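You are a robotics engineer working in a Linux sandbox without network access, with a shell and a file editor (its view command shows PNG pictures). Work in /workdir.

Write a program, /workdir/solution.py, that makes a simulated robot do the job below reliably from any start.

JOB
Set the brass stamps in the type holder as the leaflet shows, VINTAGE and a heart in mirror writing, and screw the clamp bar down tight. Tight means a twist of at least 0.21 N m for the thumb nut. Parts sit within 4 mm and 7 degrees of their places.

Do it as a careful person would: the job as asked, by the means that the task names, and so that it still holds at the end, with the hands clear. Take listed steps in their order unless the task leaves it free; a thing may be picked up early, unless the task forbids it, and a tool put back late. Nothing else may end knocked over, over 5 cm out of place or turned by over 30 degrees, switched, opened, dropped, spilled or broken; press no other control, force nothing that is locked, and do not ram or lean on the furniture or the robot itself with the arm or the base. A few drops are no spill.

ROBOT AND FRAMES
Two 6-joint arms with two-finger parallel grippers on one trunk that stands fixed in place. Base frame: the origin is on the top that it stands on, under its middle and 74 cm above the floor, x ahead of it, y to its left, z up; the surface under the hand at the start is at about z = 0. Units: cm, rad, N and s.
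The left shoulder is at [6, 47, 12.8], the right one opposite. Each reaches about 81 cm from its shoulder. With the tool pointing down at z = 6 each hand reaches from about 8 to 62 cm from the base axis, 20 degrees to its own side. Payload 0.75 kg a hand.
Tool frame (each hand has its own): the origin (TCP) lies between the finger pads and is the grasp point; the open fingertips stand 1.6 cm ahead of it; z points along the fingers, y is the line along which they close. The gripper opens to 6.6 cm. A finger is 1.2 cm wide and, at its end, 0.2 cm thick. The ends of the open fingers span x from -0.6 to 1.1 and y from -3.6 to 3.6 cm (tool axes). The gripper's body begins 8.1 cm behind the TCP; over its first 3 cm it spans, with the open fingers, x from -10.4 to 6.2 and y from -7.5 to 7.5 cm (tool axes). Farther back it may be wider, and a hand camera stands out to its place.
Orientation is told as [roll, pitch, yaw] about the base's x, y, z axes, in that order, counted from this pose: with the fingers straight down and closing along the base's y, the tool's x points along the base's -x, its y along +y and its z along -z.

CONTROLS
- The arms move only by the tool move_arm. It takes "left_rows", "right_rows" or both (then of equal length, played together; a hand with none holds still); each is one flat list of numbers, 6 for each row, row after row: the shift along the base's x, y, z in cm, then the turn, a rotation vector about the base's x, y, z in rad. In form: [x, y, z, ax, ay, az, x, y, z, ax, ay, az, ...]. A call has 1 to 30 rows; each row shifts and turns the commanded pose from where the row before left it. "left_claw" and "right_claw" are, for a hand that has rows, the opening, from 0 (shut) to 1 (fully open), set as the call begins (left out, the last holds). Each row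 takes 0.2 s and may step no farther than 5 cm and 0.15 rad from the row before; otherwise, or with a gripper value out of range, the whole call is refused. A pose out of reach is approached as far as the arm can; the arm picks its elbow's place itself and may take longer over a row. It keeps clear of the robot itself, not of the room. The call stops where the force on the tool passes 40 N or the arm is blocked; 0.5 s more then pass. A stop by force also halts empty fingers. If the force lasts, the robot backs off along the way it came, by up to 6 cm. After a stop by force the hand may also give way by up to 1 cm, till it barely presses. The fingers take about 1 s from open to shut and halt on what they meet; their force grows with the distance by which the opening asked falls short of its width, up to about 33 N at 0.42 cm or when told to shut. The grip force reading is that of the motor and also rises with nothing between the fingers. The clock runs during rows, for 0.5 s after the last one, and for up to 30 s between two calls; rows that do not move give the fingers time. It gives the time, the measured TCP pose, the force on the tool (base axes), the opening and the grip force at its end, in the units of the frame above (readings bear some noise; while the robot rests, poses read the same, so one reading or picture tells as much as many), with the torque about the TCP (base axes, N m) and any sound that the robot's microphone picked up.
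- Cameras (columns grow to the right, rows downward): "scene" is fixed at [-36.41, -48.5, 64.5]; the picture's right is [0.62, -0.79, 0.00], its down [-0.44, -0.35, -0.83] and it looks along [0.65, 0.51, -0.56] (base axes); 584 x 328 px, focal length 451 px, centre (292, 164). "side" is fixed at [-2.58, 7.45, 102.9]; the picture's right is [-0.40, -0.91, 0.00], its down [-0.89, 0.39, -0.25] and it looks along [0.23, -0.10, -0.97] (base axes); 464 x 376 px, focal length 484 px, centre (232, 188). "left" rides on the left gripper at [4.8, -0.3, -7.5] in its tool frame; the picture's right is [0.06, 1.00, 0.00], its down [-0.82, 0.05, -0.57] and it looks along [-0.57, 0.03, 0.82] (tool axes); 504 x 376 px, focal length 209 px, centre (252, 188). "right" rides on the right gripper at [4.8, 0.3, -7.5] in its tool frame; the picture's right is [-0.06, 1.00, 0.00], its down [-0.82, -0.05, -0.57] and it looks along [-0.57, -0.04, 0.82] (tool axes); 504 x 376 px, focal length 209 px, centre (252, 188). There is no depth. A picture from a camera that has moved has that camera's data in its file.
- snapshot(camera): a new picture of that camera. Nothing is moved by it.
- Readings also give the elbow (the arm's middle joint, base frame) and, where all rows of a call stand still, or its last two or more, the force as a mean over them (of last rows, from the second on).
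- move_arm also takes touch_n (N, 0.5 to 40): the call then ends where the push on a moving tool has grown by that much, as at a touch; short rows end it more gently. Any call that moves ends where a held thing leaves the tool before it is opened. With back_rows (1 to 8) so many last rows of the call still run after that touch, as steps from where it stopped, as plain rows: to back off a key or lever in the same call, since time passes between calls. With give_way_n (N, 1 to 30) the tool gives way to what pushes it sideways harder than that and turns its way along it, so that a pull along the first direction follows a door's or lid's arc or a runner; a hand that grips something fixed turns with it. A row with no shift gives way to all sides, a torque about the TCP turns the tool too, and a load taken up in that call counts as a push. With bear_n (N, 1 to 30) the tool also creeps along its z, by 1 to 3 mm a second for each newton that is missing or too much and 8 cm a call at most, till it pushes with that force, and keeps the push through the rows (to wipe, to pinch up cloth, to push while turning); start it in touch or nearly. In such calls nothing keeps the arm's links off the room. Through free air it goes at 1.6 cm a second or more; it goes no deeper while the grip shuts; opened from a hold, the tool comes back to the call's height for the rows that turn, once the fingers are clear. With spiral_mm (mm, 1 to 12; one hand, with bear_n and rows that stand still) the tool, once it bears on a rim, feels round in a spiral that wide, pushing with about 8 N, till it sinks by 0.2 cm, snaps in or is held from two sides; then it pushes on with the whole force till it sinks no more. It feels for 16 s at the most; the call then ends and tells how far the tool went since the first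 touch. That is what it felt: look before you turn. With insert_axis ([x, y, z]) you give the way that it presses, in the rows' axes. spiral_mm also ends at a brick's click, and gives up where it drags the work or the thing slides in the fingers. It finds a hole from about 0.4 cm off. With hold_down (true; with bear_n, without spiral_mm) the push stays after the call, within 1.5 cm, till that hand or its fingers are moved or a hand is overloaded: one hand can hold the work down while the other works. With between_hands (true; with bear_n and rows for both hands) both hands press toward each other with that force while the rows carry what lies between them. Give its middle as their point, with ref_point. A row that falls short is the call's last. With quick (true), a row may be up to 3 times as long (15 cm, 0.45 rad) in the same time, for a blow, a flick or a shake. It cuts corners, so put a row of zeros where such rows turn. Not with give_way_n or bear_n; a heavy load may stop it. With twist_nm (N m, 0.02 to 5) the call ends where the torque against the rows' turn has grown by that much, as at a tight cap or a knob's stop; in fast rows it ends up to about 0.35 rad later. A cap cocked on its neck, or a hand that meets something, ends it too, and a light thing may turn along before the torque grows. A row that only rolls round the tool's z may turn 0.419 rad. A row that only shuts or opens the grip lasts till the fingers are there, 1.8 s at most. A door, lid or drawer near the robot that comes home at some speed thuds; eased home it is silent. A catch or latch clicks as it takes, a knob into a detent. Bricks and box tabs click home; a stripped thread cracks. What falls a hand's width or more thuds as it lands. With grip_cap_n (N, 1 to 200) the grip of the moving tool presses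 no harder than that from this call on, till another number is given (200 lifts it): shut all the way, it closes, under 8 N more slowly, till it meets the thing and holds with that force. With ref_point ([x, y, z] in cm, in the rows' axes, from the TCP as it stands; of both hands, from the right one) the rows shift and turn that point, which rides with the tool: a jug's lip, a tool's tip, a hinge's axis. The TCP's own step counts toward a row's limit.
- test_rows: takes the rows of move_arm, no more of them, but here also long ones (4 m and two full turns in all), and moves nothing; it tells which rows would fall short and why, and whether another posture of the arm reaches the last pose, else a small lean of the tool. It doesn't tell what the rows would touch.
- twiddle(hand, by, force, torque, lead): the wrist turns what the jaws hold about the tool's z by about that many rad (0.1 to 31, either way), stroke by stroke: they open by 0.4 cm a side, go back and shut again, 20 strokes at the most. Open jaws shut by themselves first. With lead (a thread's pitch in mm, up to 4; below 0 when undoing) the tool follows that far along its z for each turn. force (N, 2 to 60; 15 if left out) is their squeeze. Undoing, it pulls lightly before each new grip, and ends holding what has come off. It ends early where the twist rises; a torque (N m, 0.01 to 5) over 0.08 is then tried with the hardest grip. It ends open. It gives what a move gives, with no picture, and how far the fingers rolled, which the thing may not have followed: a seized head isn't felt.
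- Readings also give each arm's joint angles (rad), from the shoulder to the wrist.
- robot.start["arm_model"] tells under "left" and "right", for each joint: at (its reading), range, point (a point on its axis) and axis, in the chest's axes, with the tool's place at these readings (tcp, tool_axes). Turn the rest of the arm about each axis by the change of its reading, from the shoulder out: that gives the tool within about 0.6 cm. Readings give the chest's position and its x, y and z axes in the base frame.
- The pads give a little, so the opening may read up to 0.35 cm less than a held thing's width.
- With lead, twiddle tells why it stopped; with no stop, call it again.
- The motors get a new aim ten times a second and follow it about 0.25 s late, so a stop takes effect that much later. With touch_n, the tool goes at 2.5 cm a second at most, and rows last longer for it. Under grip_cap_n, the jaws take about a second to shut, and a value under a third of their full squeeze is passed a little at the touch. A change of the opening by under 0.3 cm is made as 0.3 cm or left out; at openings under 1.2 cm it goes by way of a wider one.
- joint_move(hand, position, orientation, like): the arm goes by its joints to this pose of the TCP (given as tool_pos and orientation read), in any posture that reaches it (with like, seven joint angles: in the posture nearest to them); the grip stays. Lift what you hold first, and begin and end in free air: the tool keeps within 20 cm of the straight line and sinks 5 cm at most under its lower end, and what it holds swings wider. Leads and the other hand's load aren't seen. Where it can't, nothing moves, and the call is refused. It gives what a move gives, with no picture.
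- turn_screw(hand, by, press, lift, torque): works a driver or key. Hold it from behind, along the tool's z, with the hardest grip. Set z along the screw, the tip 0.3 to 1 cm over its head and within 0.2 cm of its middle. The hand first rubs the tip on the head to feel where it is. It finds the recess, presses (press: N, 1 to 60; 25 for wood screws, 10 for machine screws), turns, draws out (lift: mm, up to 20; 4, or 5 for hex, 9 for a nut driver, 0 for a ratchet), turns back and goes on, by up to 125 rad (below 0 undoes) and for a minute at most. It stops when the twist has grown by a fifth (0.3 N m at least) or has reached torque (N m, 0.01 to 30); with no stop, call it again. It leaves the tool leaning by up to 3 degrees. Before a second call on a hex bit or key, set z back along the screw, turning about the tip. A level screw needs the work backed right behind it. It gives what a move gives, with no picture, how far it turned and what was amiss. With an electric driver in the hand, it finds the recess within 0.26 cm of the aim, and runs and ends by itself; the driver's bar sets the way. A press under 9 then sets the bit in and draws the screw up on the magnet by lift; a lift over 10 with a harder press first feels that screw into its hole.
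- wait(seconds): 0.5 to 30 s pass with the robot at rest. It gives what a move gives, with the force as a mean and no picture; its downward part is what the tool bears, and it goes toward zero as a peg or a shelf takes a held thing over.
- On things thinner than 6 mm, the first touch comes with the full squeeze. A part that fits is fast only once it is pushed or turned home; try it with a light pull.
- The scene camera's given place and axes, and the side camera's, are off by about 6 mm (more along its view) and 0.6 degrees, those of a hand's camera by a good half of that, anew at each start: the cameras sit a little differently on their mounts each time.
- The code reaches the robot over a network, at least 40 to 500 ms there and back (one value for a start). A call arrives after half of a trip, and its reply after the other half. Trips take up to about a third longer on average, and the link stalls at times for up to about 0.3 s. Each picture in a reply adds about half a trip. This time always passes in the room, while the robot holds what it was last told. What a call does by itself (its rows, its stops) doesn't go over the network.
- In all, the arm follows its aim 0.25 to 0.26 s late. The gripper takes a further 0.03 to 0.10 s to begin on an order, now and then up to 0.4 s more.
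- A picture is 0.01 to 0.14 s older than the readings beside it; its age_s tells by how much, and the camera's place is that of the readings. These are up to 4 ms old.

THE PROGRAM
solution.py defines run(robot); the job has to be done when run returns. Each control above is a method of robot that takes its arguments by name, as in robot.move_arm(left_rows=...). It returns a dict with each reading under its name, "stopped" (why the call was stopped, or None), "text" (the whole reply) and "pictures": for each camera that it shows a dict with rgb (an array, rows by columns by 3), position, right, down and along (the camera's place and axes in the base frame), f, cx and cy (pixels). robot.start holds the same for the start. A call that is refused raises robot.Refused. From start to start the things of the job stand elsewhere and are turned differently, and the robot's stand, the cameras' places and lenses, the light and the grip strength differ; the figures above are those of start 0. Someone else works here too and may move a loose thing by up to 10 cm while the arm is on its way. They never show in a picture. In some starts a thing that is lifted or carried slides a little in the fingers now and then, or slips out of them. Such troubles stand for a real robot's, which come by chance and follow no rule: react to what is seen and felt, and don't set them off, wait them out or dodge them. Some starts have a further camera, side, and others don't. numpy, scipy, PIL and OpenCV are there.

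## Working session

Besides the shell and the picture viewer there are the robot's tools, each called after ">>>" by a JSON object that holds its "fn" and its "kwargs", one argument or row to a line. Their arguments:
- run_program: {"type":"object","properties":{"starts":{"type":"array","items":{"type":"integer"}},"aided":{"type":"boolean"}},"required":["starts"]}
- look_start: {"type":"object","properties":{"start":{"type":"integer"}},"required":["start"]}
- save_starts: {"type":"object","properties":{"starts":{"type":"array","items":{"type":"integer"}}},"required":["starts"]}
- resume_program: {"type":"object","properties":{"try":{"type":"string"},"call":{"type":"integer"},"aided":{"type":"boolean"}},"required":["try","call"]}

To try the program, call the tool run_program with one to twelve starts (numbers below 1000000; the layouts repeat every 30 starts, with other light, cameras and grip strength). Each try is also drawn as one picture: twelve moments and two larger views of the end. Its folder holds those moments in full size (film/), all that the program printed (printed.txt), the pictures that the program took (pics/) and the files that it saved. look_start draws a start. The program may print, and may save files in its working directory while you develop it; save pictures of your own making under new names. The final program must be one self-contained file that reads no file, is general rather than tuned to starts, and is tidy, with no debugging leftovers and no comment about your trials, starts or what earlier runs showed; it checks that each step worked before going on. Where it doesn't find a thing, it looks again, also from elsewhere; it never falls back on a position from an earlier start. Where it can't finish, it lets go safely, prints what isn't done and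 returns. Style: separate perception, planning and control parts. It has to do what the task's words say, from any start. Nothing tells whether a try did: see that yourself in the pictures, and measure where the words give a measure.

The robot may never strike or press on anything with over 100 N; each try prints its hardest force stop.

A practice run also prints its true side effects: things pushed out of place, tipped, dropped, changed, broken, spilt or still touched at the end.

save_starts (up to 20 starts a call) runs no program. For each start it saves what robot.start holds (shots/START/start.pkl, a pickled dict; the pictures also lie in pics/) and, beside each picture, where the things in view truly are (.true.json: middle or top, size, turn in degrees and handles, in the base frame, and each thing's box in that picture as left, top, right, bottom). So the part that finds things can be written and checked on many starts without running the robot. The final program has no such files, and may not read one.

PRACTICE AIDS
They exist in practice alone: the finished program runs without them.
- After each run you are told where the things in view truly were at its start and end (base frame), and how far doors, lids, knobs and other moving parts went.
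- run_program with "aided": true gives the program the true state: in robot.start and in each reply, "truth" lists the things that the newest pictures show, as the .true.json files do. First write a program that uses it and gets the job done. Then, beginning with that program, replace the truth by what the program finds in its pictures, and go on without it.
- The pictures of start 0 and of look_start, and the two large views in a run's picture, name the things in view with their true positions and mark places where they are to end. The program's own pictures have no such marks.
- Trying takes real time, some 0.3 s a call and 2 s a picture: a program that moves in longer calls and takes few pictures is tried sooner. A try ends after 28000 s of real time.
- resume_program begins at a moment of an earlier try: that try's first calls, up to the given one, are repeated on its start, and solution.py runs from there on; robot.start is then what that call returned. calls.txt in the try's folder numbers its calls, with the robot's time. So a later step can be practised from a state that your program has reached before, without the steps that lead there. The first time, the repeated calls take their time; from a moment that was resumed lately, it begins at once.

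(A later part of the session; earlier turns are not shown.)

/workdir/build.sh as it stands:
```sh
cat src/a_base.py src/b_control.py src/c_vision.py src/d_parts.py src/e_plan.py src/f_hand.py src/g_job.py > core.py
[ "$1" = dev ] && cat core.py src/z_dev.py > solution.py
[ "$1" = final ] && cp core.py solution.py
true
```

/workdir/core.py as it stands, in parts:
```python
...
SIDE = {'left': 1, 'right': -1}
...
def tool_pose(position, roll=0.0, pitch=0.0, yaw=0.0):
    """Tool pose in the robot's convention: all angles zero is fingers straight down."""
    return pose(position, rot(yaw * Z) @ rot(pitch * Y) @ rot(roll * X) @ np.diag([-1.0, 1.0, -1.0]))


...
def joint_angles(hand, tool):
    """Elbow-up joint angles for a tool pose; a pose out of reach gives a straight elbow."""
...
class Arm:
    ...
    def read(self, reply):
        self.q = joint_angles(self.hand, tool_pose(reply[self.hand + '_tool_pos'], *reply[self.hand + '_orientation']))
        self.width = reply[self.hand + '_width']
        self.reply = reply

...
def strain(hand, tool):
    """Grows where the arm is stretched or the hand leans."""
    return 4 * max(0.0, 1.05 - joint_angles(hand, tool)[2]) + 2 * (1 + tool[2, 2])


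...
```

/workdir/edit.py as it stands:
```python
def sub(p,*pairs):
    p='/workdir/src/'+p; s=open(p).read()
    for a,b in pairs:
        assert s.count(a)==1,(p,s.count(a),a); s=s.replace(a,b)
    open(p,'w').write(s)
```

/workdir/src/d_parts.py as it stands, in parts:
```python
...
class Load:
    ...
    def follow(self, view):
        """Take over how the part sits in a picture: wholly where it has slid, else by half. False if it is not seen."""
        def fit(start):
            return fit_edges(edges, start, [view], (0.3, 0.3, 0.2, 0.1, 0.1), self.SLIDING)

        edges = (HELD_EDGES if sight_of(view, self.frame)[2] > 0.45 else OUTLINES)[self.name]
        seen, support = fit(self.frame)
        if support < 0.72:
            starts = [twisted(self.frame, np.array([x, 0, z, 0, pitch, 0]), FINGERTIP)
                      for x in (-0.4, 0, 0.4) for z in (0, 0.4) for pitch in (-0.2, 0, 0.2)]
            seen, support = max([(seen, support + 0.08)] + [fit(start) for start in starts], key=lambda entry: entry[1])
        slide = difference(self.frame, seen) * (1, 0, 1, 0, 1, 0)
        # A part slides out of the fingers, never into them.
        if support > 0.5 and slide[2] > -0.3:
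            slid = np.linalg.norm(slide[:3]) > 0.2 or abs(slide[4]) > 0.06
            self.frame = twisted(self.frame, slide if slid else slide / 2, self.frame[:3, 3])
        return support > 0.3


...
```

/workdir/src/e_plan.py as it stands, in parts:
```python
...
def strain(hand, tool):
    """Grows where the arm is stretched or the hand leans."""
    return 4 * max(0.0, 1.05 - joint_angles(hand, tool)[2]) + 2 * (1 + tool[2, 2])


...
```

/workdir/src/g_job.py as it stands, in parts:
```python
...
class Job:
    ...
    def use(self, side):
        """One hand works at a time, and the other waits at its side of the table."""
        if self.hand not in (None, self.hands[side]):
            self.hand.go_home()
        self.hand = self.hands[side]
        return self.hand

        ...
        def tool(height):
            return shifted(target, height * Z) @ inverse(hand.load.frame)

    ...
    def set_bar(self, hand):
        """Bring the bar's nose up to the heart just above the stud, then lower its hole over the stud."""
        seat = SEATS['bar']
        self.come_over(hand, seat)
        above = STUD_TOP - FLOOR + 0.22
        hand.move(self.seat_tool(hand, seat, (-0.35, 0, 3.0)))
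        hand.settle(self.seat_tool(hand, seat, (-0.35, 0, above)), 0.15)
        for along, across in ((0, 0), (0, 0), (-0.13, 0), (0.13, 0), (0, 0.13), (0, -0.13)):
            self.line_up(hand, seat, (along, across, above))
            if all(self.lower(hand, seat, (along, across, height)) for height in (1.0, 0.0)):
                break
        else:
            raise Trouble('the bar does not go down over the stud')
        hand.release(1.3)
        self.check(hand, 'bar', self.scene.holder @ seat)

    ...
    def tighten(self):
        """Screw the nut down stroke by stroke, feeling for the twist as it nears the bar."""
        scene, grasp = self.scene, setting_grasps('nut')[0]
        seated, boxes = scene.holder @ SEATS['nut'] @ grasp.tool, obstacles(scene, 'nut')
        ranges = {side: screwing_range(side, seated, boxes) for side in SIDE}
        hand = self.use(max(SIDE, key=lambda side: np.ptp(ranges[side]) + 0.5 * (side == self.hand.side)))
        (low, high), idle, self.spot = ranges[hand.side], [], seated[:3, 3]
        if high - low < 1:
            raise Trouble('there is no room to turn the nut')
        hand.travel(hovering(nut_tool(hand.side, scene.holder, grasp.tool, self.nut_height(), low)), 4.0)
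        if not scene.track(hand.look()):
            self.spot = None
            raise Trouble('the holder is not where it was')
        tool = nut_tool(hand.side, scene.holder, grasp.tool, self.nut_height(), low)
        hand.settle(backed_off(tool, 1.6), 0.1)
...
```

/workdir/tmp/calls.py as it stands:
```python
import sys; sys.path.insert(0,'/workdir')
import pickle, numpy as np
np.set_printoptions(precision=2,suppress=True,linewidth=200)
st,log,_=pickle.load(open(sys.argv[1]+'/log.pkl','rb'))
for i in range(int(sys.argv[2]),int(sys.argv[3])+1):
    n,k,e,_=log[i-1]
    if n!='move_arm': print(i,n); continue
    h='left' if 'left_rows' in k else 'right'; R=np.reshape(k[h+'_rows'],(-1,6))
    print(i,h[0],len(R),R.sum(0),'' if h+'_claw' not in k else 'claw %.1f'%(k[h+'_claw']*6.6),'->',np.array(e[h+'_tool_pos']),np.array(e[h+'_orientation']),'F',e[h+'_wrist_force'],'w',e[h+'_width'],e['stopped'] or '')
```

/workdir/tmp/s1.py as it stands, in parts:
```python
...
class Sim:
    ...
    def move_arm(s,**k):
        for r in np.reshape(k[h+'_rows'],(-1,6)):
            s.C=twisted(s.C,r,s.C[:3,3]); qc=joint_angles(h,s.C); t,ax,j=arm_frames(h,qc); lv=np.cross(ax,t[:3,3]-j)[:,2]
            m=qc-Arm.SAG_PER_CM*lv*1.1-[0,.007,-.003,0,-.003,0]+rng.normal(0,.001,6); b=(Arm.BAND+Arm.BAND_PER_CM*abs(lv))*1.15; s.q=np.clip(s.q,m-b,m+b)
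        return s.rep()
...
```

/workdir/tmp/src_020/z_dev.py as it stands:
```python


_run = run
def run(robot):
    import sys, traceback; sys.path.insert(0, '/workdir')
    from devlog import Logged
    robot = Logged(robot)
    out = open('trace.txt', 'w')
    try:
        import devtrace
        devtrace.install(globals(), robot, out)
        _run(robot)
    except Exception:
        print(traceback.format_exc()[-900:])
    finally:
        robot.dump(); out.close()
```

```bash
cd /workdir && sed -n 177,350p src/e_plan.py
```

```text
def is_seated(scene, name):
    """Whether a part is known to be in its place in the holder; the nut may be at any height on the stud."""
    if name not in scene.parts:
        return False
    misses = [difference(SEATS[name], inverse(scene.holder) @ twin) for twin in twins(name, scene.parts[name])]
    limits = (0.35, 0.35, 0.9, 0.15, 0.15, 0.15) if name == 'nut' else (0.35, 0.3, 0.3, 0.1, 0.1, 0.11)
    return any(np.all(np.abs(miss) < limits) for miss in misses)


def next_part(scene):
    """The part to be moved next, and whether only to get it out of the way. None once all are seated."""
    open_parts = list(itertools.dropwhile(lambda name: is_seated(scene, name), ORDER))
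    if not open_parts:
        return None, False
    in_the_way = [name for name, frame in scene.parts.items() if (name in open_parts[1:] or name not in ORDER)
                  and inside(scene.holder, frame[:3, 3], (STUD - 3, -3), (STOP_FACE + 1, 3))]
    if in_the_way:
        return max(in_the_way, key=lambda name: scene.parts[name][2, 3]), True
    return open_parts[0], False


def nut_tool(hand, holder, grasp_tool, height, roll):
    """The tool pose that holds the nut on the stud's axis at a height, with the wrist at this roll."""
    def turned(angle):
        return holder @ flat_pose(STUD, 0, height, angle) @ grasp_tool
    return turned(joint_angles(hand, turned(0))[5] - roll)


def screwing_range(hand, tool, boxes):
    """The longest stretch of the wrist's roll over which the hand is free, with the tool in this place."""
    def is_free(roll):
        rolled = forward(hand, [*joint_angles(hand, tool)[:5], roll])
        return reachable(hand, rolled) and clearance(backed_off(rolled, 0.6), 4.0, boxes) > 0.3

    stretches = [list(rolls) for free, rolls in itertools.groupby(np.linspace(-2.75, 2.75, 23), is_free) if free]
    return max(((rolls[0], rolls[-1]) for rolls in stretches), key=np.ptp, default=(0, 0))


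class Planner:
    """Finds the next move of one part: to its seat, or else to a place from where it takes the fewest moves."""

    def __init__(self, scene, name, least_room=0.1):
        self.scene, self.name, self.least_room = scene, name, least_room
        self.boxes = obstacles(scene, name)
        self.spots, self.ways = self.free_spots(), {}
        self.seat_costs = [{hand: self.seat_cost(hand, grasp) for hand in SIDE} for grasp in setting_grasps(name)]

    def free_spots(self):
        """Roomy places on the mat or the table, with a cost for each; some that both hands reach are among them."""
        places = grid_of(np.arange(13, 42, 1.0), np.arange(-40, 41, 1.0), 0.0).reshape(-1, 3)
        places[:, 2] = self.scene.ground(places)
        to_edge = np.abs((np.abs(apply(inverse(self.scene.board), places)[:, :2]) - BOARD_HALF).max(1))
        room = np.minimum(box_distances(places + 1.1 * Z, self.boxes[2:]), to_edge + 1.5) - HALF[self.name].max()
        costs = 0.5 * np.maximum(5 - room, 0) + 0.3 * (places[:, 2] == 0) + 0.02 * np.abs(places[:, 0] - 25)
        costs[room <= 1.5] = np.inf
        spots = []
        for limit in (7, 7, 7, 7, 14, 14, 40, 40, 40, 40):
            near = np.where(np.abs(places[:, 1]) <= limit, costs + 0.02 * np.abs(places[:, 1]), np.inf)
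            if near.min() < np.inf:
                spots.append((near.min(), places[near.argmin()]))
                costs[np.linalg.norm(places - spots[-1][1], axis=1) < (4 if limit < 40 else 12)] = np.inf
        return spots

    def access(self, hand, tool, width):
        """Cost and finger opening for taking or leaving a part at this tool pose; the cost is inf where it can't be."""
        if tool[2, 2] < -0.55 and reachable(hand, tool) and reachable(hand, hovering(tool)):
            best, shut_room = (np.inf, None), clearance(tool, width, self.boxes)
            for gap, cost in ((0.9, 0.0), (0.45, 0.3)):
                room = shut_room
                for at in (tool, backed_off(tool, 1.3), backed_off(tool, 3), hovering(tool)):
                    if room > self.least_room:
                        room = min(room, clearance(at, width + 2 * gap, self.boxes))
                if room > self.least_room:
                    best = min(best, (cost + 3 * max(0.0, 0.4 - room) + strain(hand, tool), width + 2 * gap))
            return best
        return np.inf, None

    def seat_cost(self, hand, grasp):
        tool = self.scene.holder @ SEATS[self.name] @ grasp.tool
        if self.name == 'nut':
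            stroke = np.ptp(screwing_range(hand, tool, self.boxes))
            return 0.3 * (5.5 - stroke) + 2 * strain(hand, tool) if stroke > 1.5 else np.inf
        free = (reachable(hand, tool) and reachable(hand, hovering(tool))
                and clearance(backed_off(tool, 1.2), 3.4, self.boxes) > 0.2)
        return 2 * strain(hand, tool) if free else np.inf

    def direct(self, frame, enough=-1.0):
        """The best move from this pose straight to the seat, or the first that is good enough."""
        best = Move(np.inf, None, None, None, None, None)
        for rank, (grasp, seat_costs) in enumerate(zip(setting_grasps(self.name), self.seat_costs)):
            for twin, hand in itertools.product(twins(self.name, frame), SIDE):
                if seat_costs[hand] < best.cost and best.cost > enough:
                    cost, opening = self.access(hand, twin @ grasp.tool, grasp.width)
                    cost += seat_costs[hand] + 0.04 * rank + 0.03 * abs(joint_angles(hand, twin @ grasp.tool)[5])
                    best = min(best, Move(cost, hand, twin, grasp, opening, None), key=lambda move: move.cost)
        return best if best.hand else None

    def targets(self, frame, stood_up):
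        """Poses in which to leave the part: (cost, pose at release, pose once it has settled)."""
        upper = upper_axis(frame)
        uppers = [Z] if stood_up else [X, -X, Y, -Y] if upper[2] < 0 else [upper]
        for upper, (cost, spot), step in itertools.product(uppers, self.spots, range(12)):
            turn, yaw = righting(frame[:3, :3] @ upper), rot(step * math.pi / 6 * Z)
            settled = touching(self.name, pose(spot, yaw @ rot(turn) @ frame[:3, :3]), spot[2])
            # A part that is let go a little short of level falls into place by itself.
            for short in (0, 0.2) if self.name in STAMP_WIDTHS else (0, 0.25, 0.95):
                if short == 0 or short < np.linalg.norm(turn) - 0.1:
                    released = pose(spot, yaw @ rot(turn - short * unit(turn)) @ frame[:3, :3])
                    yield cost + 2 * short, touching(self.name, released, spot[2]), settled

    def way(self, frame, moves):
        """The first of at most so many moves from a pose to the seat."""
        key = (moves, *frame.round(1).ravel())
        if key not in self.ways:
            self.ways[key] = self.direct(frame, 1.5) if moves == 1 else self.relay(frame, self.picks(frame), moves)
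        return self.ways[key]

    def picks(self, frame):
        found = [(*self.access(hand, frame @ grasp.tool, grasp.width), hand, grasp, depth)
                 for hand in SIDE for depth, grasp in zip(itertools.cycle((0, 0.3)), carrying_grasps(self.name, frame))]
        return [Move(cost + shallow, hand, frame, grasp, opening, None)
                for cost, opening, hand, grasp, shallow in found if cost < np.inf]

    def relay(self, frame, picks, moves):
        """The best of the picks, with a target from which the remaining moves, if any, lead to the seat."""
        targets = [*self.targets(frame, True), *([] if moves == 2 else self.targets(frame, False))]
        options = [(pick.cost + cost + 2 * (1 + released[2, :3] @ pick.grasp.tool[:3, 2]), pick, released, settled)
                   for pick in picks for cost, released, settled in targets
                   if released[2, :3] @ pick.grasp.tool[:3, 2] < -0.55]
        best, left = Move(np.inf, None, None, None, None, None), 12
        for least, pick, released, settled in sorted(options, key=lambda option: option[0]):
            if least > best.cost or not left:
                break
            tool = released @ pick.grasp.tool
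            cost = self.access(pick.hand, tool, pick.grasp.width)[0]
            onward = cost < np.inf and (pick if moves == 1 else self.way(settled, moves - 1))
            if onward:
                turning = abs(joint_angles(pick.hand, tool)[5] - joint_angles(pick.hand, frame @ pick.grasp.tool)[5])
                cost += least - 2 * (1 + tool[2, 2]) + 0.05 * turning + 0.5 * onward.cost
                best, left = min(best, pick._replace(cost=cost, target=released), key=lambda move: move.cost), left - 1
        return best if best.hand else None

    def place_for(self, hand, frame, grasp):
        """A pose in which to leave the part that a hand holds: level if that can be, else as it sits in the fingers."""
        move = self.relay(frame, [Move(0.0, hand, frame, grasp, None, None)], 1)
        if move:
            return move.target
        for height, (_, spot), yaw in itertools.product((0, 0.4, 0.8, 1.5), self.spots, (0, -1, 1)):
            turn = tool_pose(spot, yaw=yaw)[:3, :3] @ grasp.tool[:3, :3].T
            target = touching(self.name, pose(spot, turn), spot[2] + height)
            if self.access(hand, target @ grasp.tool, grasp.width)[0] < np.inf:
                return target
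        return None

    def next_move(self, aside=False):
        frame = self.scene.parts[self.name]
        if aside:
            return self.relay(frame, self.picks(frame), 1)
        move, picks = self.direct(frame), None
        for moves in (2, 3, 4):
            if move is None or move.cost > 3.5 and moves == 2:
                picks = self.picks(frame) if picks is None else picks
                other = self.relay(frame, picks, moves)
                move = other if move is None or other and other.cost + 1.5 < move.cost else move
        return move
```

```bash
cd /workdir && for d in runs/019_start130 runs/021_start188 runs/022_start191 runs/022_start223 runs/022_start225 runs/022_start229; do echo $d; awk '/PICK bar.*seat/{f=1} f{print} /check bar/{f=0}' $d/trace.txt | grep -v "confirm\|track" | cut -c1-130; done; cat > tmp/g6.py <<'E'
import glob,re,numpy as np
np.set_printoptions(precision=3,suppress=True)
A=[]
for f in sorted(glob.glob('runs/01[89]*/trace.txt')+glob.glob('runs/02*/trace.txt')):
    t=open(f).read()
    for m in re.finditer(r'lined \[([^\]]*)\]\n.*lower \([^)]*1.0\) at \[([^\]]*)\] True.*\n.*lower \([^)]*0.0\) at \[([^\]]*)\] True.*\n(?:.*\n){1,4}?.*check bar \[([^\]]*)\].*true \[([^\]]*)\]',t):
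        A.append(np.concatenate([np.array(g.split(),float) for g in m.groups()]))
A=np.array(A); print(len(A),'\n',A.mean(0),'\n',A.std(0))
E
./py tmp/g6.py
```

```text
runs/019_start130
 300 PICK bar left [13.29 10.79  1.63] yaw 63 tilt 0 lean 0 open 4.0 cost 0.3 -> seat
 307    held [-0.14 -0.    1.21] want [-0.23  0.    1.4 ] w 2.17 f 28.8
 309       in hand True fit [ 0.01  0.04 -0.05] sup 0.90  
 313       in hand True fit [ 0.01 -0.02 -0.79] sup 0.82  
 313    lined [-0.03  0.02 -0.06]
 314    lower (0, 0, 1.0) at [0.01 0.05 1.66] False F [-1.3, 2.4, 9.4]
 315       in hand True fit [ 0.01 -0.03 -0.2 ] sup 0.78  
 318    lined [ 0.01 -0.03 -0.01]
 319    lower (0, 0, 1.0) at [0.09 0.03 1.65] False F [-1.3, 0.8, 11.9]
 321       in hand True fit [0.01 0.01 1.19] sup 0.76  
 322    lined [ 0.02 -0.   -0.09]
 323    lower (-0.13, 0, 1.0) at [-0.08  0.04  1.05] True F [0.1, -0.2, 0.3]
 324    lower (-0.13, 0, 0.0) at [-0.15  0.02  0.12] True F [-0.5, 0.5, 1.0]
 324    release [-4.15  0.02  2.  ] yaw 0 tilt 0 F [-0.5, 0.5, 1.0]
 327    check bar [-4.03  0.02  1.88] yaw 0 tilt 0 | true [-4.  0.] z 1.88 yaw 0 tilt 0
runs/021_start188
 388 PICK bar right [13.1  -5.91  0.5 ] yaw -115 tilt 0 lean 0 open 4.0 cost 0.3 -> seat
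 395    held [ 0.65 -0.    1.19] want [0.77 0.   1.4 ] w 2.11 f 32.6
 397       in hand True fit [ 0.    0.22 -2.65] sup 0.78 SLID [ 0.    0.22 -2.65] 
 401       in hand True fit [ 0.01 -0.04 -0.21] sup 0.76  
 401    lined [ 0.05 -0.02 -0.02]
 402    lower (0, 0, 1.0) at [ 0.19 -0.07  1.46] False F [0.2, -0.1, 12.5]
 404       in hand True fit [-0.01 -0.04 -6.4 ] sup 0.82 SLID [-0.01 -0.04 -6.4 ] 
 409    lined [ 0.05  0.   -0.05]
 410    lower (0, 0, 1.0) at [-0.02 -0.01  0.96] True F [0.9, 0.5, 0.6]
 411    lower (0, 0, 0.0) at [-0.02  0.03  0.07] True F [0.2, -0.9, 2.6]
 411    release [-4.02  0.03  1.95] yaw -0 tilt 0 F [0.2, -0.9, 2.6]
 414    check bar [-3.99  0.02  1.88] yaw -0 tilt 0 | true [-4.    0.01] z 1.88 yaw -0 tilt 0
runs/022_start191
 471 PICK bar left [25.87 33.44  1.71] yaw 162 tilt 1 lean 1 open 4.0 cost 0.1 -> seat
 482    held [0.84 0.   1.45] want [0.77 0.   1.4 ] w 2.14 f 33.0
 484       in hand True fit [-0.05  0.16 -1.75] sup 0.65  wide 0.67
 488       in hand True fit [-0.01 -0.02 -1.16] sup 0.62  wide 0.62
 492    lined [0.03 0.03 0.03]
 493    lower (0, 0, 1.0) at [0.16 0.01 1.53] False F [-0.7, 2.2, 11.1]
 495       in hand True fit [ 0.06 -0.04 -5.12] sup 0.67 SLID [ 0.06 -0.04 -5.11] wide 0.68
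 496    lined [-0.01  0.    0.05]
 497    lower (0, 0, 1.0) at [0.05 0.   0.75] True F [0.5, -0.7, 0.0]
 498    lower (0, 0, 0.0) at [ 0.05 -0.04  0.08] True F [0.0, 0.8, 5.0]
 498    release [-3.95 -0.04  1.96] yaw 0 tilt 0 F [0.0, 0.8, 5.0]
 501    check bar [-4.03 -0.04  1.88] yaw 0 tilt 0 | true [-4.  0.] z 1.88 yaw 0 tilt 0
runs/022_start223
 328 PICK bar left [36.2  24.01  1.62] yaw -21 tilt 0 lean 0 open 4.0 cost 0.2 -> seat
 338    held [-0.2   0.    1.31] want [-0.23  0.    1.4 ] w 2.16 f 28.6
 340       in hand True fit [ 0.01  0.15 -0.07] sup 0.89  
 344       in hand True fit [ 0.02  0.03 -1.07] sup 0.76  
 345    lined [ 0.01  0.04 -0.03]
 346    lower (0, 0, 1.0) at [0.14 0.04 1.52] False F [-0.9, 1.8, 8.6]
 348       in hand True fit [0.02 0.05 2.11] sup 0.74  
 349    lined [-0.03  0.03 -0.01]
 350    lower (0, 0, 1.0) at [-0.04  0.01  0.89] True F [0.8, -0.8, 0.7]
 351    lower (0, 0, 0.0) at [-0.05  0.    0.11] True F [-0.1, 1.6, 4.2]
 351    release [-4.05  0.    1.99] yaw -0 tilt 0 F [-0.1, 1.6, 4.2]
 354    check bar [-4.06  0.02  1.88] yaw 0 tilt 0 | true [-4.1  0. ] z 1.88 yaw 0 tilt 0
runs/022_start225
 367 PICK bar left [33.15 30.38  1.66] yaw -111 tilt 0 lean 0 open 4.0 cost 0.2 -> seat
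 374    held [-0.26  0.    1.37] want [-0.23  0.    1.4 ] w 2.16 f 21.8
 376       in hand True fit [-0.07 -0.03 -0.18] sup 0.82  
 380       in hand True fit [-0.02 -0.02 -0.76] sup 0.76  
 381    lined [0.   0.02 0.02]
 382    lower (0, 0, 1.0) at [0.05 0.08 1.55] False F [-1.1, 2.5, 10.5]
 383       in hand True fit [ 0.   -0.1   0.57] sup 0.66  wide 0.71
 389    lined [-0.02  0.05 -0.04]
 390    lower (0, 0, 1.0) at [-0.11  0.02  1.03] True F [0.9, 0.0, 0.2]
 391    lower (0, 0, 0.0) at [-0.12  0.03  0.17] True F [0.2, 2.3, 3.7]
 391    release [-4.12  0.03  2.05] yaw -0 tilt 0 F [0.2, 2.3, 3.7]
 394    check bar [-4.05  0.02  1.88] yaw 0 tilt 0 | true [-4.  0.] z 1.88 yaw 0 tilt 0
runs/022_start229
 286 PICK bar left [38.08 26.72  1.64] yaw 102 tilt 0 lean 0 open 4.0 cost 0.2 -> seat
 298    held [ 0.8  -0.    1.45] want [0.77 0.   1.4 ] w 2.16 f 33.6
 300       in hand True fit [ 0.02  0.05 -0.95] sup 0.75  
 304       in hand True fit [ 0.   -0.02 -0.71] sup 0.72  
 309    lined [ 0.03 -0.02  0.04]
 310    lower (0, 0, 1.0) at [0.22 0.02 1.69] False F [-2.4, 0.7, 8.6]
 312       in hand True fit [ 0.01 -0.02 -2.28] sup 0.73  
 313    lined [-0.   -0.01  0.04]
 314    lower (0, 0, 1.0) at [-0.07 -0.04  0.87] True F [0.1, 1.2, -0.1]
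 315    lower (0, 0, 0.0) at [-0.04  0.04  0.09] True F [0.1, 0.2, 0.8]
 315    release [-4.04  0.04  1.97] yaw -0 tilt 0 F [0.1, 0.2, 0.8]
 318    check bar [-4.08  0.02  1.88] yaw -0 tilt 0 | true [-4.  0.] z 1.88 yaw 0 tilt 0
45 
 [ 0.004  0.012 -0.011 -0.019 -0.004  0.984 -0.014  0.004  0.062 -4.013
  0.005  1.88  -4.008  0.006] 
 [0.039 0.028 0.052 0.062 0.05  0.081 0.058 0.033 0.05  0.052 0.026 0.
 0.062 0.04 ]
```

```bash
cd /workdir && sed -n 125,132p runs/024_start233/trace.txt | cut -c1-330; ./py tmp/calls.py runs/024_start233 368 400; cat > tmp/g7.py <<'E'
import sys; sys.path.insert(0,'/workdir')
from core import *
for h in SIDE:
    t=tool_pose((22.3,-8.3,5.3)); print(h,joint_angles(h,t).round(2),strain(h,t))
E
./py tmp/g7.py
```

```text
 379    stroke 10.7 Tz 0.08 w 2.85 [-5.2   0.11  4.06] F [-2.4, 7.8, -12.9]
 386    stroke 16.1 Tz 0.03 w 2.85 [-5.58 -0.01  4.4 ] F [-0.3, -3.3, 6.1]
 398    stroke 21.5 Tz 0.1 w 2.85 [-5.69 -0.02  4.39] F [0.0, -3.5, 1.0]
 409    stroke 24.0 Tz 0.09 w 2.89 [-5.33  0.07  4.32] F [-2.7, 5.3, 3.3]
 433    gently 26.9 0.043 idle 0.07 [0.04 0.05 0.04 0.07 0.12 0.07 0.06 0.05 0.12 0.1  0.09 0.05 0.07 0.05 0.1  0.1  0.07 0.06 0.07 0.06 0.1  0.04 0.06 0.08 0.06 0.08 0.1 ] [-5.56  0.01  4.23]
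 473    gently 30.4 0.243 idle 0.08 [0.08 0.07 0.1  0.1  0.01 0.08 0.08 0.07 0.12 0.12 0.08 0.09 0.07 0.08 0.12 0.09 0.07 0.12 0.08 0.07 0.06 0.09 0.09 0.07 0.08 0.1  0.2  0.22 0.33 0.33 0.31 0.26 0.24 0.16] [-5.52  0.11  4.03]
 482    gently 30.5 0.390 idle 0.08 [0.38 0.45 0.58] [-5.46  0.02  4.23]
 493       track True {'board': (12, 12), 'holder': (68, 75)} [ 0.05 -0.14 -0.  ]
368 snapshot
369 l 30 [-0.33  0.05  1.16  0.2   0.16  3.56] claw 4.0 -> [22.65 -7.84 12.42] [-0.04  0.05 -0.33] F [0.2, -1.3, 0.3] w 3.94 
370 l 16 [-0.02  0.04  0.01  0.1   0.09  1.84] claw 4.0 -> [22.58 -7.76 11.76] [0.07 0.02 1.51] F [2.8, -5.6, -0.4] w 3.94 
371 snapshot
372 l 4 [ 0.66  0.05 -3.49 -0.    0.    0.02]  -> [22.64 -7.75  7.97] [0.07 0.02 1.52] F [3.0, -9.8, 0.1] w 3.94 
373 l 3 [-0.71 -0.12 -3.34  0.03  0.01 -0.01]  -> [22.55 -7.77  6.43] [0.07 0.01 1.52] F [0.7, 0.4, 1.5] w 3.94 
374 l 3 [ 0.    0.    0.   -0.   -0.   -0.05]  -> [22.49 -7.57  6.  ] [0.07 0.   1.49] F [-3.1, 7.2, -1.0] w 3.94 
375 l 3 [ 0.    0.    0.   -0.   -0.   -0.05]  -> [22.49 -7.56  5.9 ] [0.07 0.01 1.43] F [-1.0, 6.6, -1.1] w 3.94 
376 l 3 [ 0.    0.    0.   -0.   -0.   -0.05]  -> [22.49 -7.55  5.91] [0.07 0.01 1.39] F [-2.9, 8.2, -0.2] w 3.94 
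377 l 2 [0. 0. 0. 0. 0. 0.] claw 0.0 -> [22.49 -7.55  5.91] [0.07 0.01 1.38] F [-1.7, 4.9, 0.1] w 2.85 
378 l 30 [ 0.25 -0.08  1.59 -0.25 -0.23 -3.7 ]  -> [22.34 -7.82  5.9 ] [-0.04 -0.07 -2.33] F [0.4, -3.3, -7.6] w 2.85 
379 l 13 [-0.01  0.02 -0.03 -0.09 -0.08 -1.53]  -> [22.33 -7.55  5.86] [ 0.05 -0.06  2.41] F [-2.4, 7.8, -12.9] w 2.85 
380 l 2 [0. 0. 0. 0. 0. 0.] claw 4.0 -> [22.33 -7.56  5.88] [ 0.05 -0.06  2.41] F [0.1, -0.3, -1.0] w 4.06 
381 l 30 [ 0.44  0.08 -1.14  0.25  0.13  3.74]  -> [22.64 -7.76  5.63] [-0.02  0.07 -0.14] F [1.4, -7.9, 3.3] w 4.02 
382 l 14 [0.   0.   0.   0.1  0.06 1.67]  -> [22.65 -7.76  6.1 ] [0.07 0.01 1.53] F [-0.9, 2.5, 0.7] w 4.06 
383 l 3 [-0.62 -0.28  1.45 -0.03 -0.01 -0.02]  -> [22.56 -7.78  6.27] [0.07 0.01 1.53] F [2.2, -6.3, -0.4] w 4.06 
384 l 2 [0. 0. 0. 0. 0. 0.] claw 0.0 -> [22.41 -7.82  6.35] [0.07 0.02 1.53] F [1.3, -2.5, 0.1] w 2.85 
385 l 30 [ 0.56  0.45 -1.99 -0.21 -0.1  -3.71]  -> [22.58 -7.56  6.23] [-0.05 -0.05 -2.19] F [-2.3, 7.3, 2.7] w 2.85 
386 l 14 [-0.01  0.02 -0.03 -0.11 -0.04 -1.67]  -> [22.6  -7.85  6.19] [ 0.06 -0.04  2.42] F [-0.3, -3.3, 6.1] w 2.85 
387 l 2 [0. 0. 0. 0. 0. 0.] claw 4.0 -> [22.58 -7.72  6.07] [ 0.06 -0.05  2.41] F [-0.8, 3.7, 0.6] w 4.02 
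388 l 30 [-0.5  -0.58  2.21  0.16  0.24  3.72]  -> [22.51 -7.93  6.65] [-0.03  0.06 -0.14] F [1.1, -3.5, -0.8] w 4.02 
389 l 14 [0.   0.   0.   0.09 0.11 1.66]  -> [22.64 -8.07  7.07] [0.06 0.03 1.53] F [2.7, -7.5, 0.2] w 4.02 
390 l 3 [ 0.41  0.58 -2.15  0.04  0.02  0.01]  -> [22.39 -7.66  6.04] [0.07 0.01 1.53] F [-1.1, 4.0, 0.1] w 4.02 
391 l 3 [ 0.23 -0.4   1.35 -0.03 -0.01  0.  ]  -> [22.6  -7.87  6.41] [0.07 0.02 1.53] F [-0.8, 2.7, -0.7] w 4.02 
392 l 3 [-0.49  0.21 -0.41  0.02  0.01 -0.01]  -> [22.55 -7.7   5.9 ] [0.07 0.01 1.53] F [2.7, -7.1, 0.3] w 4.02 
393 l 3 [ 0.13 -0.15  0.29 -0.01 -0.01  0.  ]  -> [22.54 -7.72  6.43] [0.07 0.01 1.53] F [-1.7, 5.5, -1.4] w 4.02 
394 l 3 [-0.05  0.12 -1.1   0.02  0.01 -0.  ]  -> [22.52 -7.75  5.99] [0.07 0.01 1.53] F [-1.7, 7.5, -0.3] w 4.02 
395 l 3 [ 0.02 -0.15  1.73 -0.03 -0.01 -0.  ]  -> [22.54 -7.87  6.37] [0.07 0.02 1.53] F [2.9, -8.5, 0.3] w 4.02 
396 l 2 [0. 0. 0. 0. 0. 0.] claw 0.0 -> [22.46 -7.91  6.35] [0.07 0.02 1.53] F [3.3, -8.4, 0.3] w 2.89 
397 l 30 [-0.01  0.16 -1.73 -0.21 -0.13 -3.73]  -> [22.67 -7.51  6.2 ] [-0.05 -0.05 -2.2 ] F [1.1, -0.9, 10.1] w 2.85 
398 l 14 [-0.01  0.02 -0.03 -0.11 -0.05 -1.67]  -> [22.65 -7.95  6.18] [ 0.06 -0.04  2.41] F [0.0, -3.5, 1.0] w 2.85 
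399 l 2 [0. 0. 0. 0. 0. 0.] claw 4.0 -> [22.61 -7.68  5.89] [ 0.05 -0.05  2.41] F [-2.6, 7.4, -0.3] w 4.02 
400 l 30 [-0.31 -0.26  1.56  0.19  0.21  3.72]  -> [22.48 -7.86  6.68] [-0.03  0.07 -0.14] F [1.3, -2.2, 0.2] w 4.02 
left [-1.28  0.93  0.66  0.    1.55 -1.28] 1.5783845634476124
right [1.17 0.33 1.72 0.   1.09 1.17] 0.0
```

```bash
cd /workdir && cat > tmp/ed6.py <<'E'
import sys; sys.path.insert(0,'/workdir')
from edit import sub
sub('d_parts.py',("""        # A part slides out of the fingers, never into them.
        if support > 0.5 and slide[2] > -0.3:""","""        # A part slides out of the fingers; it comes farther into them only by tipping.
        if support > 0.5 and slide[2] > -0.3 - abs(slide[4]):"""))
sub('g_job.py',("((0, 0), (0, 0), (-0.13, 0), (0.13, 0), (0, 0.13), (0, -0.13))","((-0.04, 0), (-0.04, 0), (-0.16, 0), (0.1, 0), (-0.04, 0.13), (-0.04, -0.13))"),
("""        hand = self.use(max(SIDE, key=lambda side: np.ptp(ranges[side]) + 0.5 * (side == self.hand.side)))
""","""        merits = {side: np.ptp(ranges[side]) - strain(side, seated) + 0.5 * (side == self.hand.side) for side in SIDE}
        hand = self.use(max(merits, key=merits.get))
"""))
sub('e_plan.py',("""    return 4 * max(0.0, 1.05 - joint_angles(hand, tool)[2]) + 2 * (1 + tool[2, 2])""",
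"""    elbow = joint_angles(hand, tool)[2]
    return 4 * max(0.0, 1.05 - elbow) + 8 * max(0.0, 0.75 - elbow) + 2 * (1 + tool[2, 2])"""),
("move.cost > 3.5 and","move.cost > 2.5 and"))
E
./py tmp/ed6.py && sh build.sh && cat > solution.py <<'E'
import numpy as np
def run(robot):
    def mv(rows,**k):
        return robot.move_arm(left_rows=[float(v) for r in rows for v in r],**k)
    Z6=[0]*6
    def yaw():
        return [t for t in robot.snapshot(camera='left')['truth'] if t['name']=='thumb nut'][0]['yaw']
    def step(a,shot=True):
        e=mv([[0,0,0,0,0,-a],Z6,Z6]); return '%s:%.2f'%(yaw() if shot else '',e['left_torque'][2])
    def regrip(a):
        mv([Z6]*2,left_claw=4/6.6); n=int(abs(a)/.13)+1
        mv([[0,0,0,0,0,-a/n]]*n); e=mv([Z6]*2,left_claw=0); print('regrip',e['left_tool_pos'],e['left_orientation'],e['left_width'],yaw())
    print('end',yaw())
    regrip(0.3)
    print([step(-0.07) for k in range(6)]); regrip(0.42)
    print([step(-0.07) for k in range(8)]); regrip(0.01)
    print([step(0.05) for k in range(14)]); regrip(-0.7)
    print([step(0.05) for k in range(9)]); regrip(-0.45)
    print('fast',step(0.4)); regrip(-0.4)
    print('fast',step(0.4)); regrip(-0.4)
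    e=robot.twiddle(hand='left',by=1.0,force=60,torque=0.35); print(e['text'][:400],e['left_tool_pos'],yaw())
E
```

```text
(no output)
```

>>> {"fn": "resume_program", "kwargs": {
  "try": "022_start222",
  "call": 588,
  "aided": true
}}

```text
start 222: the program ran to its end; ended at 1374 s after 109 calls; force stops 0; side effects: none; picture: runs/025_start222/film.png
truly, at the start (base frame, cm): type holder middle [21.7, 9.1, 2.6], turned -95.0 degrees; letter v stamp middle [41.1, -15.9, 2.3], turned -164.0 degrees; letter i stamp middle [14.2, -22.3, 1.2], turned 177.0 degrees; letter n stamp middle [28.8, -26.6, 2.3], turned -148.0 degrees; letter t stamp middle [32.6, -9.8, 2.3], turned -18.0 degrees; letter a stamp middle [15.5, -27.7, 2.3], turned 95.0 degrees; letter g stamp middle [35.8, -21.1, 2.3], turned 68.0 degrees; letter e stamp middle [21.5, -36.0, 0.8], turned 169.0 degrees; heart stamp middle [40.6, -8.6, 2.3], turned 164.0 degrees; blue clamp bar middle [37.0, 19.5, 1.6], turned -86.0 degrees; thumb nut middle [29.9, 25.9, 1.7], turned 171.0 degrees; letter h stamp middle [37.5, 9.0, 2.3], turned -90.0 degrees; letter l stamp middle [37.5, -14.5, 2.3], turned -94.0 degrees; type board middle [29.0, -3.0, 0.6], turned -90.0 degrees; leaflet middle [53.5, -3.0, 13.3], turned -90.0 degrees
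truly, at the end (base frame, cm): type holder middle [21.8, 9.2, 2.6], turned -95.0 degrees; letter v stamp middle [20.5, -4.7, 3.7], turned -95.0 degrees; letter i stamp middle [20.7, -3.1, 3.7], turned 85.0 degrees; letter n stamp middle [20.8, -1.6, 3.7], turned -95.0 degrees; letter t stamp middle [21.0, 0.2, 3.7], turned -95.0 degrees; letter a stamp middle [21.1, 2.1, 3.7], turned -95.0 degrees; letter g stamp middle [21.3, 4.3, 3.7], turned -95.0 degrees; letter e stamp middle [21.6, 6.2, 3.7], turned -95.0 degrees; heart stamp middle [21.7, 8.3, 3.7], turned -95.0 degrees; blue clamp bar middle [22.2, 13.2, 3.0], turned -95.0 degrees; thumb nut middle [22.3, 14.7, 4.1], turned 39.0 degrees; letter h stamp middle [37.5, 9.0, 2.3], turned -90.0 degrees; type board middle [29.0, -3.0, 0.6], turned -90.0 degrees; letter l stamp middle [37.5, -14.5, 2.3], turned -95.0 degrees; leaflet middle [53.5, -3.0, 13.3], turned -90.0 degrees
end 40.0
regrip [22.27, 14.55, 5.14] [-0.003, -0.006, 0.88] 2.84 40.0
['40.0:-0.17', '41.0:-0.27', '44.0:-0.17', '49.0:-0.10', '52.0:-0.11', '57.0:-0.06']
regrip [22.29, 14.58, 5.14] [-0.004, -0.007, 0.879] 2.88 57.0
['60.0:-0.05', '65.0:-0.06', '69.0:-0.05', '73.0:-0.05', '77.0:-0.07', '81.0:-0.06', '85.0:-0.05', '89.0:-0.09']
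regrip [22.36, 14.68, 5.16] [-0.019, -0.02, 1.431] 2.92 89.0
['87.0:0.06', '84.0:0.05', '81.0:0.00', '78.0:0.07', '76.0:0.05', '73.0:-0.01', '71.0:0.07', '68.0:0.05', '65.0:0.06', '62.0:0.04', '60.0:0.12', '57.0:0.06', '57.0:0.07', '54.0:0.05']
regrip [22.43, 14.75, 5.16] [-0.018, -0.019, 1.426] 2.92 57.0
['55.0:0.07', '52.0:0.10', '49.0:0.12', '48.0:0.08', '47.0:0.15', '47.0:0.04', '46.0:0.16', '45.0:0.21', '44.0:0.20']
regrip [22.46, 14.72, 5.21] [-0.014, -0.017, 1.428] 2.88 44.0
fast 41.0:0.10
regrip [22.45, 14.62, 5.21] [-0.019, -0.016, 1.424] 2.84 41.0
fast 39.0:0.14
regrip [22.46, 14.7, 5.25] [-0.017, -0.019, 1.429] 2.84 39.0
clock: 1373.3
left_tool_pos: [22.02, 14.47, 5.27]
left_orientation: [0.002, -0.025, 0.433]
left_wrist_force: [1.1, -2.9, -0.4]
left_mean force: [0.0, -2.51, 0.53]
left_torque: [-0.08, 0.01, 0.07]
left_width: 4.44
left_grasp_force: 0.2
left_joint angles: [1.126, 0.171, 0.0, 1.967, -0.028, 1.005, 1.574]
left_elbow: [10.7, 37.11, 41.41]
right_tool_pos: [26.31, -46.32, 20.53]
right_orientation: [-0.01 [22.02, 14.47, 5.27] 39.0
```

```bash
cd /workdir && cat > solution.py <<'E'
import numpy as np
def run(robot):
    def mv(rows,**k):
        return robot.move_arm(left_rows=[float(v) for r in rows for v in r],**k)
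    Z6=[0]*6
    def yaw():
        return [t for t in robot.snapshot(camera='left')['truth'] if t['name']=='thumb nut'][0]['yaw']
    def turn(a,n):
        es=[mv([[0,0,0,0,0,-a],Z6,Z6]) for k in range(n)]
        return [e['left_torque'][2] for e in es],es[-1]['left_tool_pos'],es[n//2]['left_wrist_force'],es[n//2]['left_width'],es[n//2]['left_grasp_force']
    def back(a):
        mv([Z6]*2,left_claw=4/6.6); n=int(abs(a)/.13)+1; mv([[0,0,0,0,0,a/n]]*n)
    def variant(tag,before=Z6,after=Z6):
        before,after=np.array(before,float),np.array(after,float)
        mv([before/3]*3); e=mv([Z6]*2,left_claw=0); p=e['left_tool_pos']; mv([after])
        r=turn(0.06,7); print(tag,p,*r,yaw()); back(0.42); mv([(-before-after)/3]*3)
    back(0.43)
    variant('base')
    variant('press',after=[0,0,-1.2,0,0,0])
    variant('pull',after=[0,0,0.6,0,0,0])
    variant('low',before=[0,0,-0.8,0,0,0])
    variant('high',before=[0,0,0.8,0,0,0])
    variant('x+',before=[0,0.7,0,0,0,0])
    variant('x-',before=[0,-0.7,0,0,0,0])
    variant('side',after=[0.7,0,0,0,0,0])
    variant('lean+',before=[0,-0.4,0,0.25,0,0])
    variant('lean-',before=[0,0.4,0,-0.25,0,0])
E
```

```text
(no output)
```

>>> {"fn": "resume_program", "kwargs": {
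  "try": "022_start222",
  "call": 588,
  "aided": true
}}

```text
start 222: the program ran to its end; ended at 1451 s after 142 calls; force stops 0; side effects: none; picture: runs/026_start222/film.png
truly, at the start (base frame, cm): type holder middle [21.7, 9.1, 2.6], turned -95.0 degrees; letter v stamp middle [41.1, -15.9, 2.3], turned -164.0 degrees; letter i stamp middle [14.2, -22.3, 1.2], turned 177.0 degrees; letter n stamp middle [28.8, -26.6, 2.3], turned -148.0 degrees; letter t stamp middle [32.6, -9.8, 2.3], turned -18.0 degrees; letter a stamp middle [15.5, -27.7, 2.3], turned 95.0 degrees; letter g stamp middle [35.8, -21.1, 2.3], turned 68.0 degrees; letter e stamp middle [21.5, -36.0, 0.8], turned 169.0 degrees; heart stamp middle [40.6, -8.6, 2.3], turned 164.0 degrees; blue clamp bar middle [37.0, 19.5, 1.6], turned -86.0 degrees; thumb nut middle [29.9, 25.9, 1.7], turned 171.0 degrees; letter h stamp middle [37.5, 9.0, 2.3], turned -90.0 degrees; letter l stamp middle [37.5, -14.5, 2.3], turned -94.0 degrees; type board middle [29.0, -3.0, 0.6], turned -90.0 degrees; leaflet middle [53.5, -3.0, 13.3], turned -90.0 degrees
truly, at the end (base frame, cm): type holder middle [21.9, 9.3, 2.6], turned -96.0 degrees; letter v stamp middle [20.5, -4.6, 3.7], turned -96.0 degrees; letter i stamp middle [20.7, -3.0, 3.7], turned 84.0 degrees; letter n stamp middle [20.8, -1.5, 3.7], turned -96.0 degrees; letter t stamp middle [21.0, 0.3, 3.7], turned -96.0 degrees; letter a stamp middle [21.1, 2.2, 3.7], turned -96.0 degrees; letter g stamp middle [21.4, 4.4, 3.7], turned -96.0 degrees; letter e stamp middle [21.6, 6.3, 3.7], turned -96.0 degrees; heart stamp middle [21.8, 8.4, 3.7], turned -96.0 degrees; blue clamp bar middle [22.3, 13.3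, 3.0], turned -96.0 degrees; thumb nut middle [22.4, 14.8, 4.1], turned 37.0 degrees; letter h stamp middle [37.6, 9.1, 2.3], turned -90.0 degrees; type board middle [29.0, -2.9, 0.6], turned -90.0 degrees; letter l stamp middle [37.5, -14.4, 2.3], turned -95.0 degrees; leaflet middle [53.5, -3.0, 13.3], turned -90.0 degrees
base [22.36, 14.68, 5.25] [0.09, 0.15, 0.25, 0.28, 0.25, 0.28, 0.12] [22.29, 14.43, 5.27] [-1.1, -0.4, 0.5] 2.84 21.4 40.0
press [22.37, 14.77, 5.27] [0.07, 0.16, 0.16, 0.18, 0.08, 0.41, 0.6] [22.28, 14.11, 4.64] [-1.7, -0.7, 7.3] 2.84 21.0 40.0
pull [22.39, 14.94, 4.6] [0.11, 0.07, 0.25, 0.35, 0.3, 0.21, 0.15] [22.57, 15.11, 4.91] [1.9, -1.1, -7.2] 2.86 20.7 40.0
low [22.4, 14.14, 4.92] [0.21, 0.19, 0.17, 0.21, 0.4, 0.59, 0.59] [22.23, 13.71, 4.88] [-0.6, -4.8, 1.6] 2.68 21.3 39.0
high [22.41, 14.83, 5.45] [0.06, 0.03, 0.25, 0.39, 0.35, 0.25, 0.21] [22.38, 14.52, 5.45] [1.6, -1.7, 0.7] 2.84 21.3 38.0
x+ [22.41, 15.1, 5.07] [0.15, 0.05, 0.22, 0.37, 0.29, 0.29, 0.22] [22.61, 15.16, 5.07] [1.1, -4.5, 0.1] 2.84 21.6 38.0
x- [22.48, 14.11, 5.34] [0.19, 0.12, 0.19, 0.01, 0.0, 0.08, 0.08] [21.92, 13.37, 5.4] [-1.4, -1.8, 1.4] 2.32 21.2 37.0
side [22.49, 14.28, 5.12] [0.19, 0.24, -0.01, 0.13, 0.3, 0.06, 0.18] [22.17, 13.82, 5.11] [-3.5, -4.8, 1.7] 2.7 20.8 37.0
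lean+ [22.6, 14.46, 5.31] [0.11, -0.02, 0.19, 0.21, 0.27, 0.34, 0.11] [22.29, 13.87, 5.31] [-1.6, -1.1, 5.6] 2.84 21.6 37.0
lean- [22.45, 14.71, 5.15] [0.07, 0.0, 0.07, 0.24, 0.39, 0.3, 0.35] [22.45, 14.9, 5.24] [0.3, -1.9, -0.7] 2.84 21.3 37.0
```

```bash
cd /workdir && cat devlog.py && grep -n "gently\|stroke" devtrace.py && grep -n "merits\|elbow = \|abs(slide" src/*.py
```

```text
"""dev only: logging wrapper + replay"""
import pickle, time, numpy as np
class Logged:
    def __init__(s,robot):
        s.r=robot; s.start=robot.start; s.Refused=robot.Refused; s.log=[]; s.note=None
    def __getattr__(s,name):
        f=getattr(s.r,name)
        def call(**kw):
            r=f(**kw); e=dict(r)
            if e.get('pictures'): e['pictures']={k:{a:b for a,b in v.items() if a!='rgb'} for k,v in e['pictures'].items()}
            s.log.append((name,kw,e,s.note)); return r
        return call
    def dump(s,extra=None): pickle.dump((s.start,s.log,extra),open('log.pkl','wb'))
def load_log(folder):
    from PIL import Image
    start,log,extra=pickle.load(open(folder+'/log.pkl','rb'))
    import glob,os
    files=sorted((f for f in glob.glob(folder+'/pics/*.png') if not os.path.basename(f).startswith('000')),key=lambda f:int(os.path.basename(f).split('_')[0]))
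    it=iter(files)
    for i,(name,kw,e,note) in enumerate(log):
        for k,v in (e.get('pictures') or {}).items():
            f=next(it); assert f.endswith(k+'.png'); v['rgb']=np.array(Image.open(f).convert('RGB')); v['file']=f
    return start,log,extra
class End(BaseException): pass
class Replay:
    Refused=RuntimeError
    def __init__(s,folder,stop=None):
        s.start,s.log,s.extra=load_log(folder); s.i=0; s.stop=stop
    def __getattr__(s,name):
        def call(**kw):
            if s.i>=len(s.log) or (s.stop and s.i>=s.stop): raise End('end')
            n,k,e,_=s.log[s.i]
            if n!=name: raise End(f'diverged at {s.i+1}: log {n}, asked {name}')
            s.i+=1; return e
        return call
51:    wrap(Job,'stroke',None,lambda s,r,h,g,roll,screwing=True:screwing and say('   stroke %.1f Tz'%s.turned,h.arm.reply[h.side+'_torque'][2],'w',h.arm.width,(inverse(s.scene.holder)@h.tool)[:3,3],'F',h.arm.reply[h.side+'_wrist_force']))
54:    def gently(s,r,h,high,idle): say('   gently %.1f'%s.turned,'%.3f'%r,'idle %.2f'%np.median(idle),np.array(T),(inverse(s.scene.holder)@h.tool)[:3,3]); T.clear()
55:    wrap(Job,'screw_gently',None,gently)
src/a_base.py:96:    elbow = shoulder(hand) + frames[1] @ UPPER_ARM
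src/d_parts.py:369:        if support > 0.5 and slide[2] > -0.3 - abs(slide[4]):
src/d_parts.py:370:            slid = np.linalg.norm(slide[:3]) > 0.2 or abs(slide[4]) > 0.06
src/e_plan.py:104:    elbow = joint_angles(hand, tool)[2]
src/g_job.py:297:        merits = {side: np.ptp(ranges[side]) - strain(side, seated) + 0.5 * (side == self.hand.side) for side in SIDE}
src/g_job.py:298:        hand = self.use(max(merits, key=merits.get))
```

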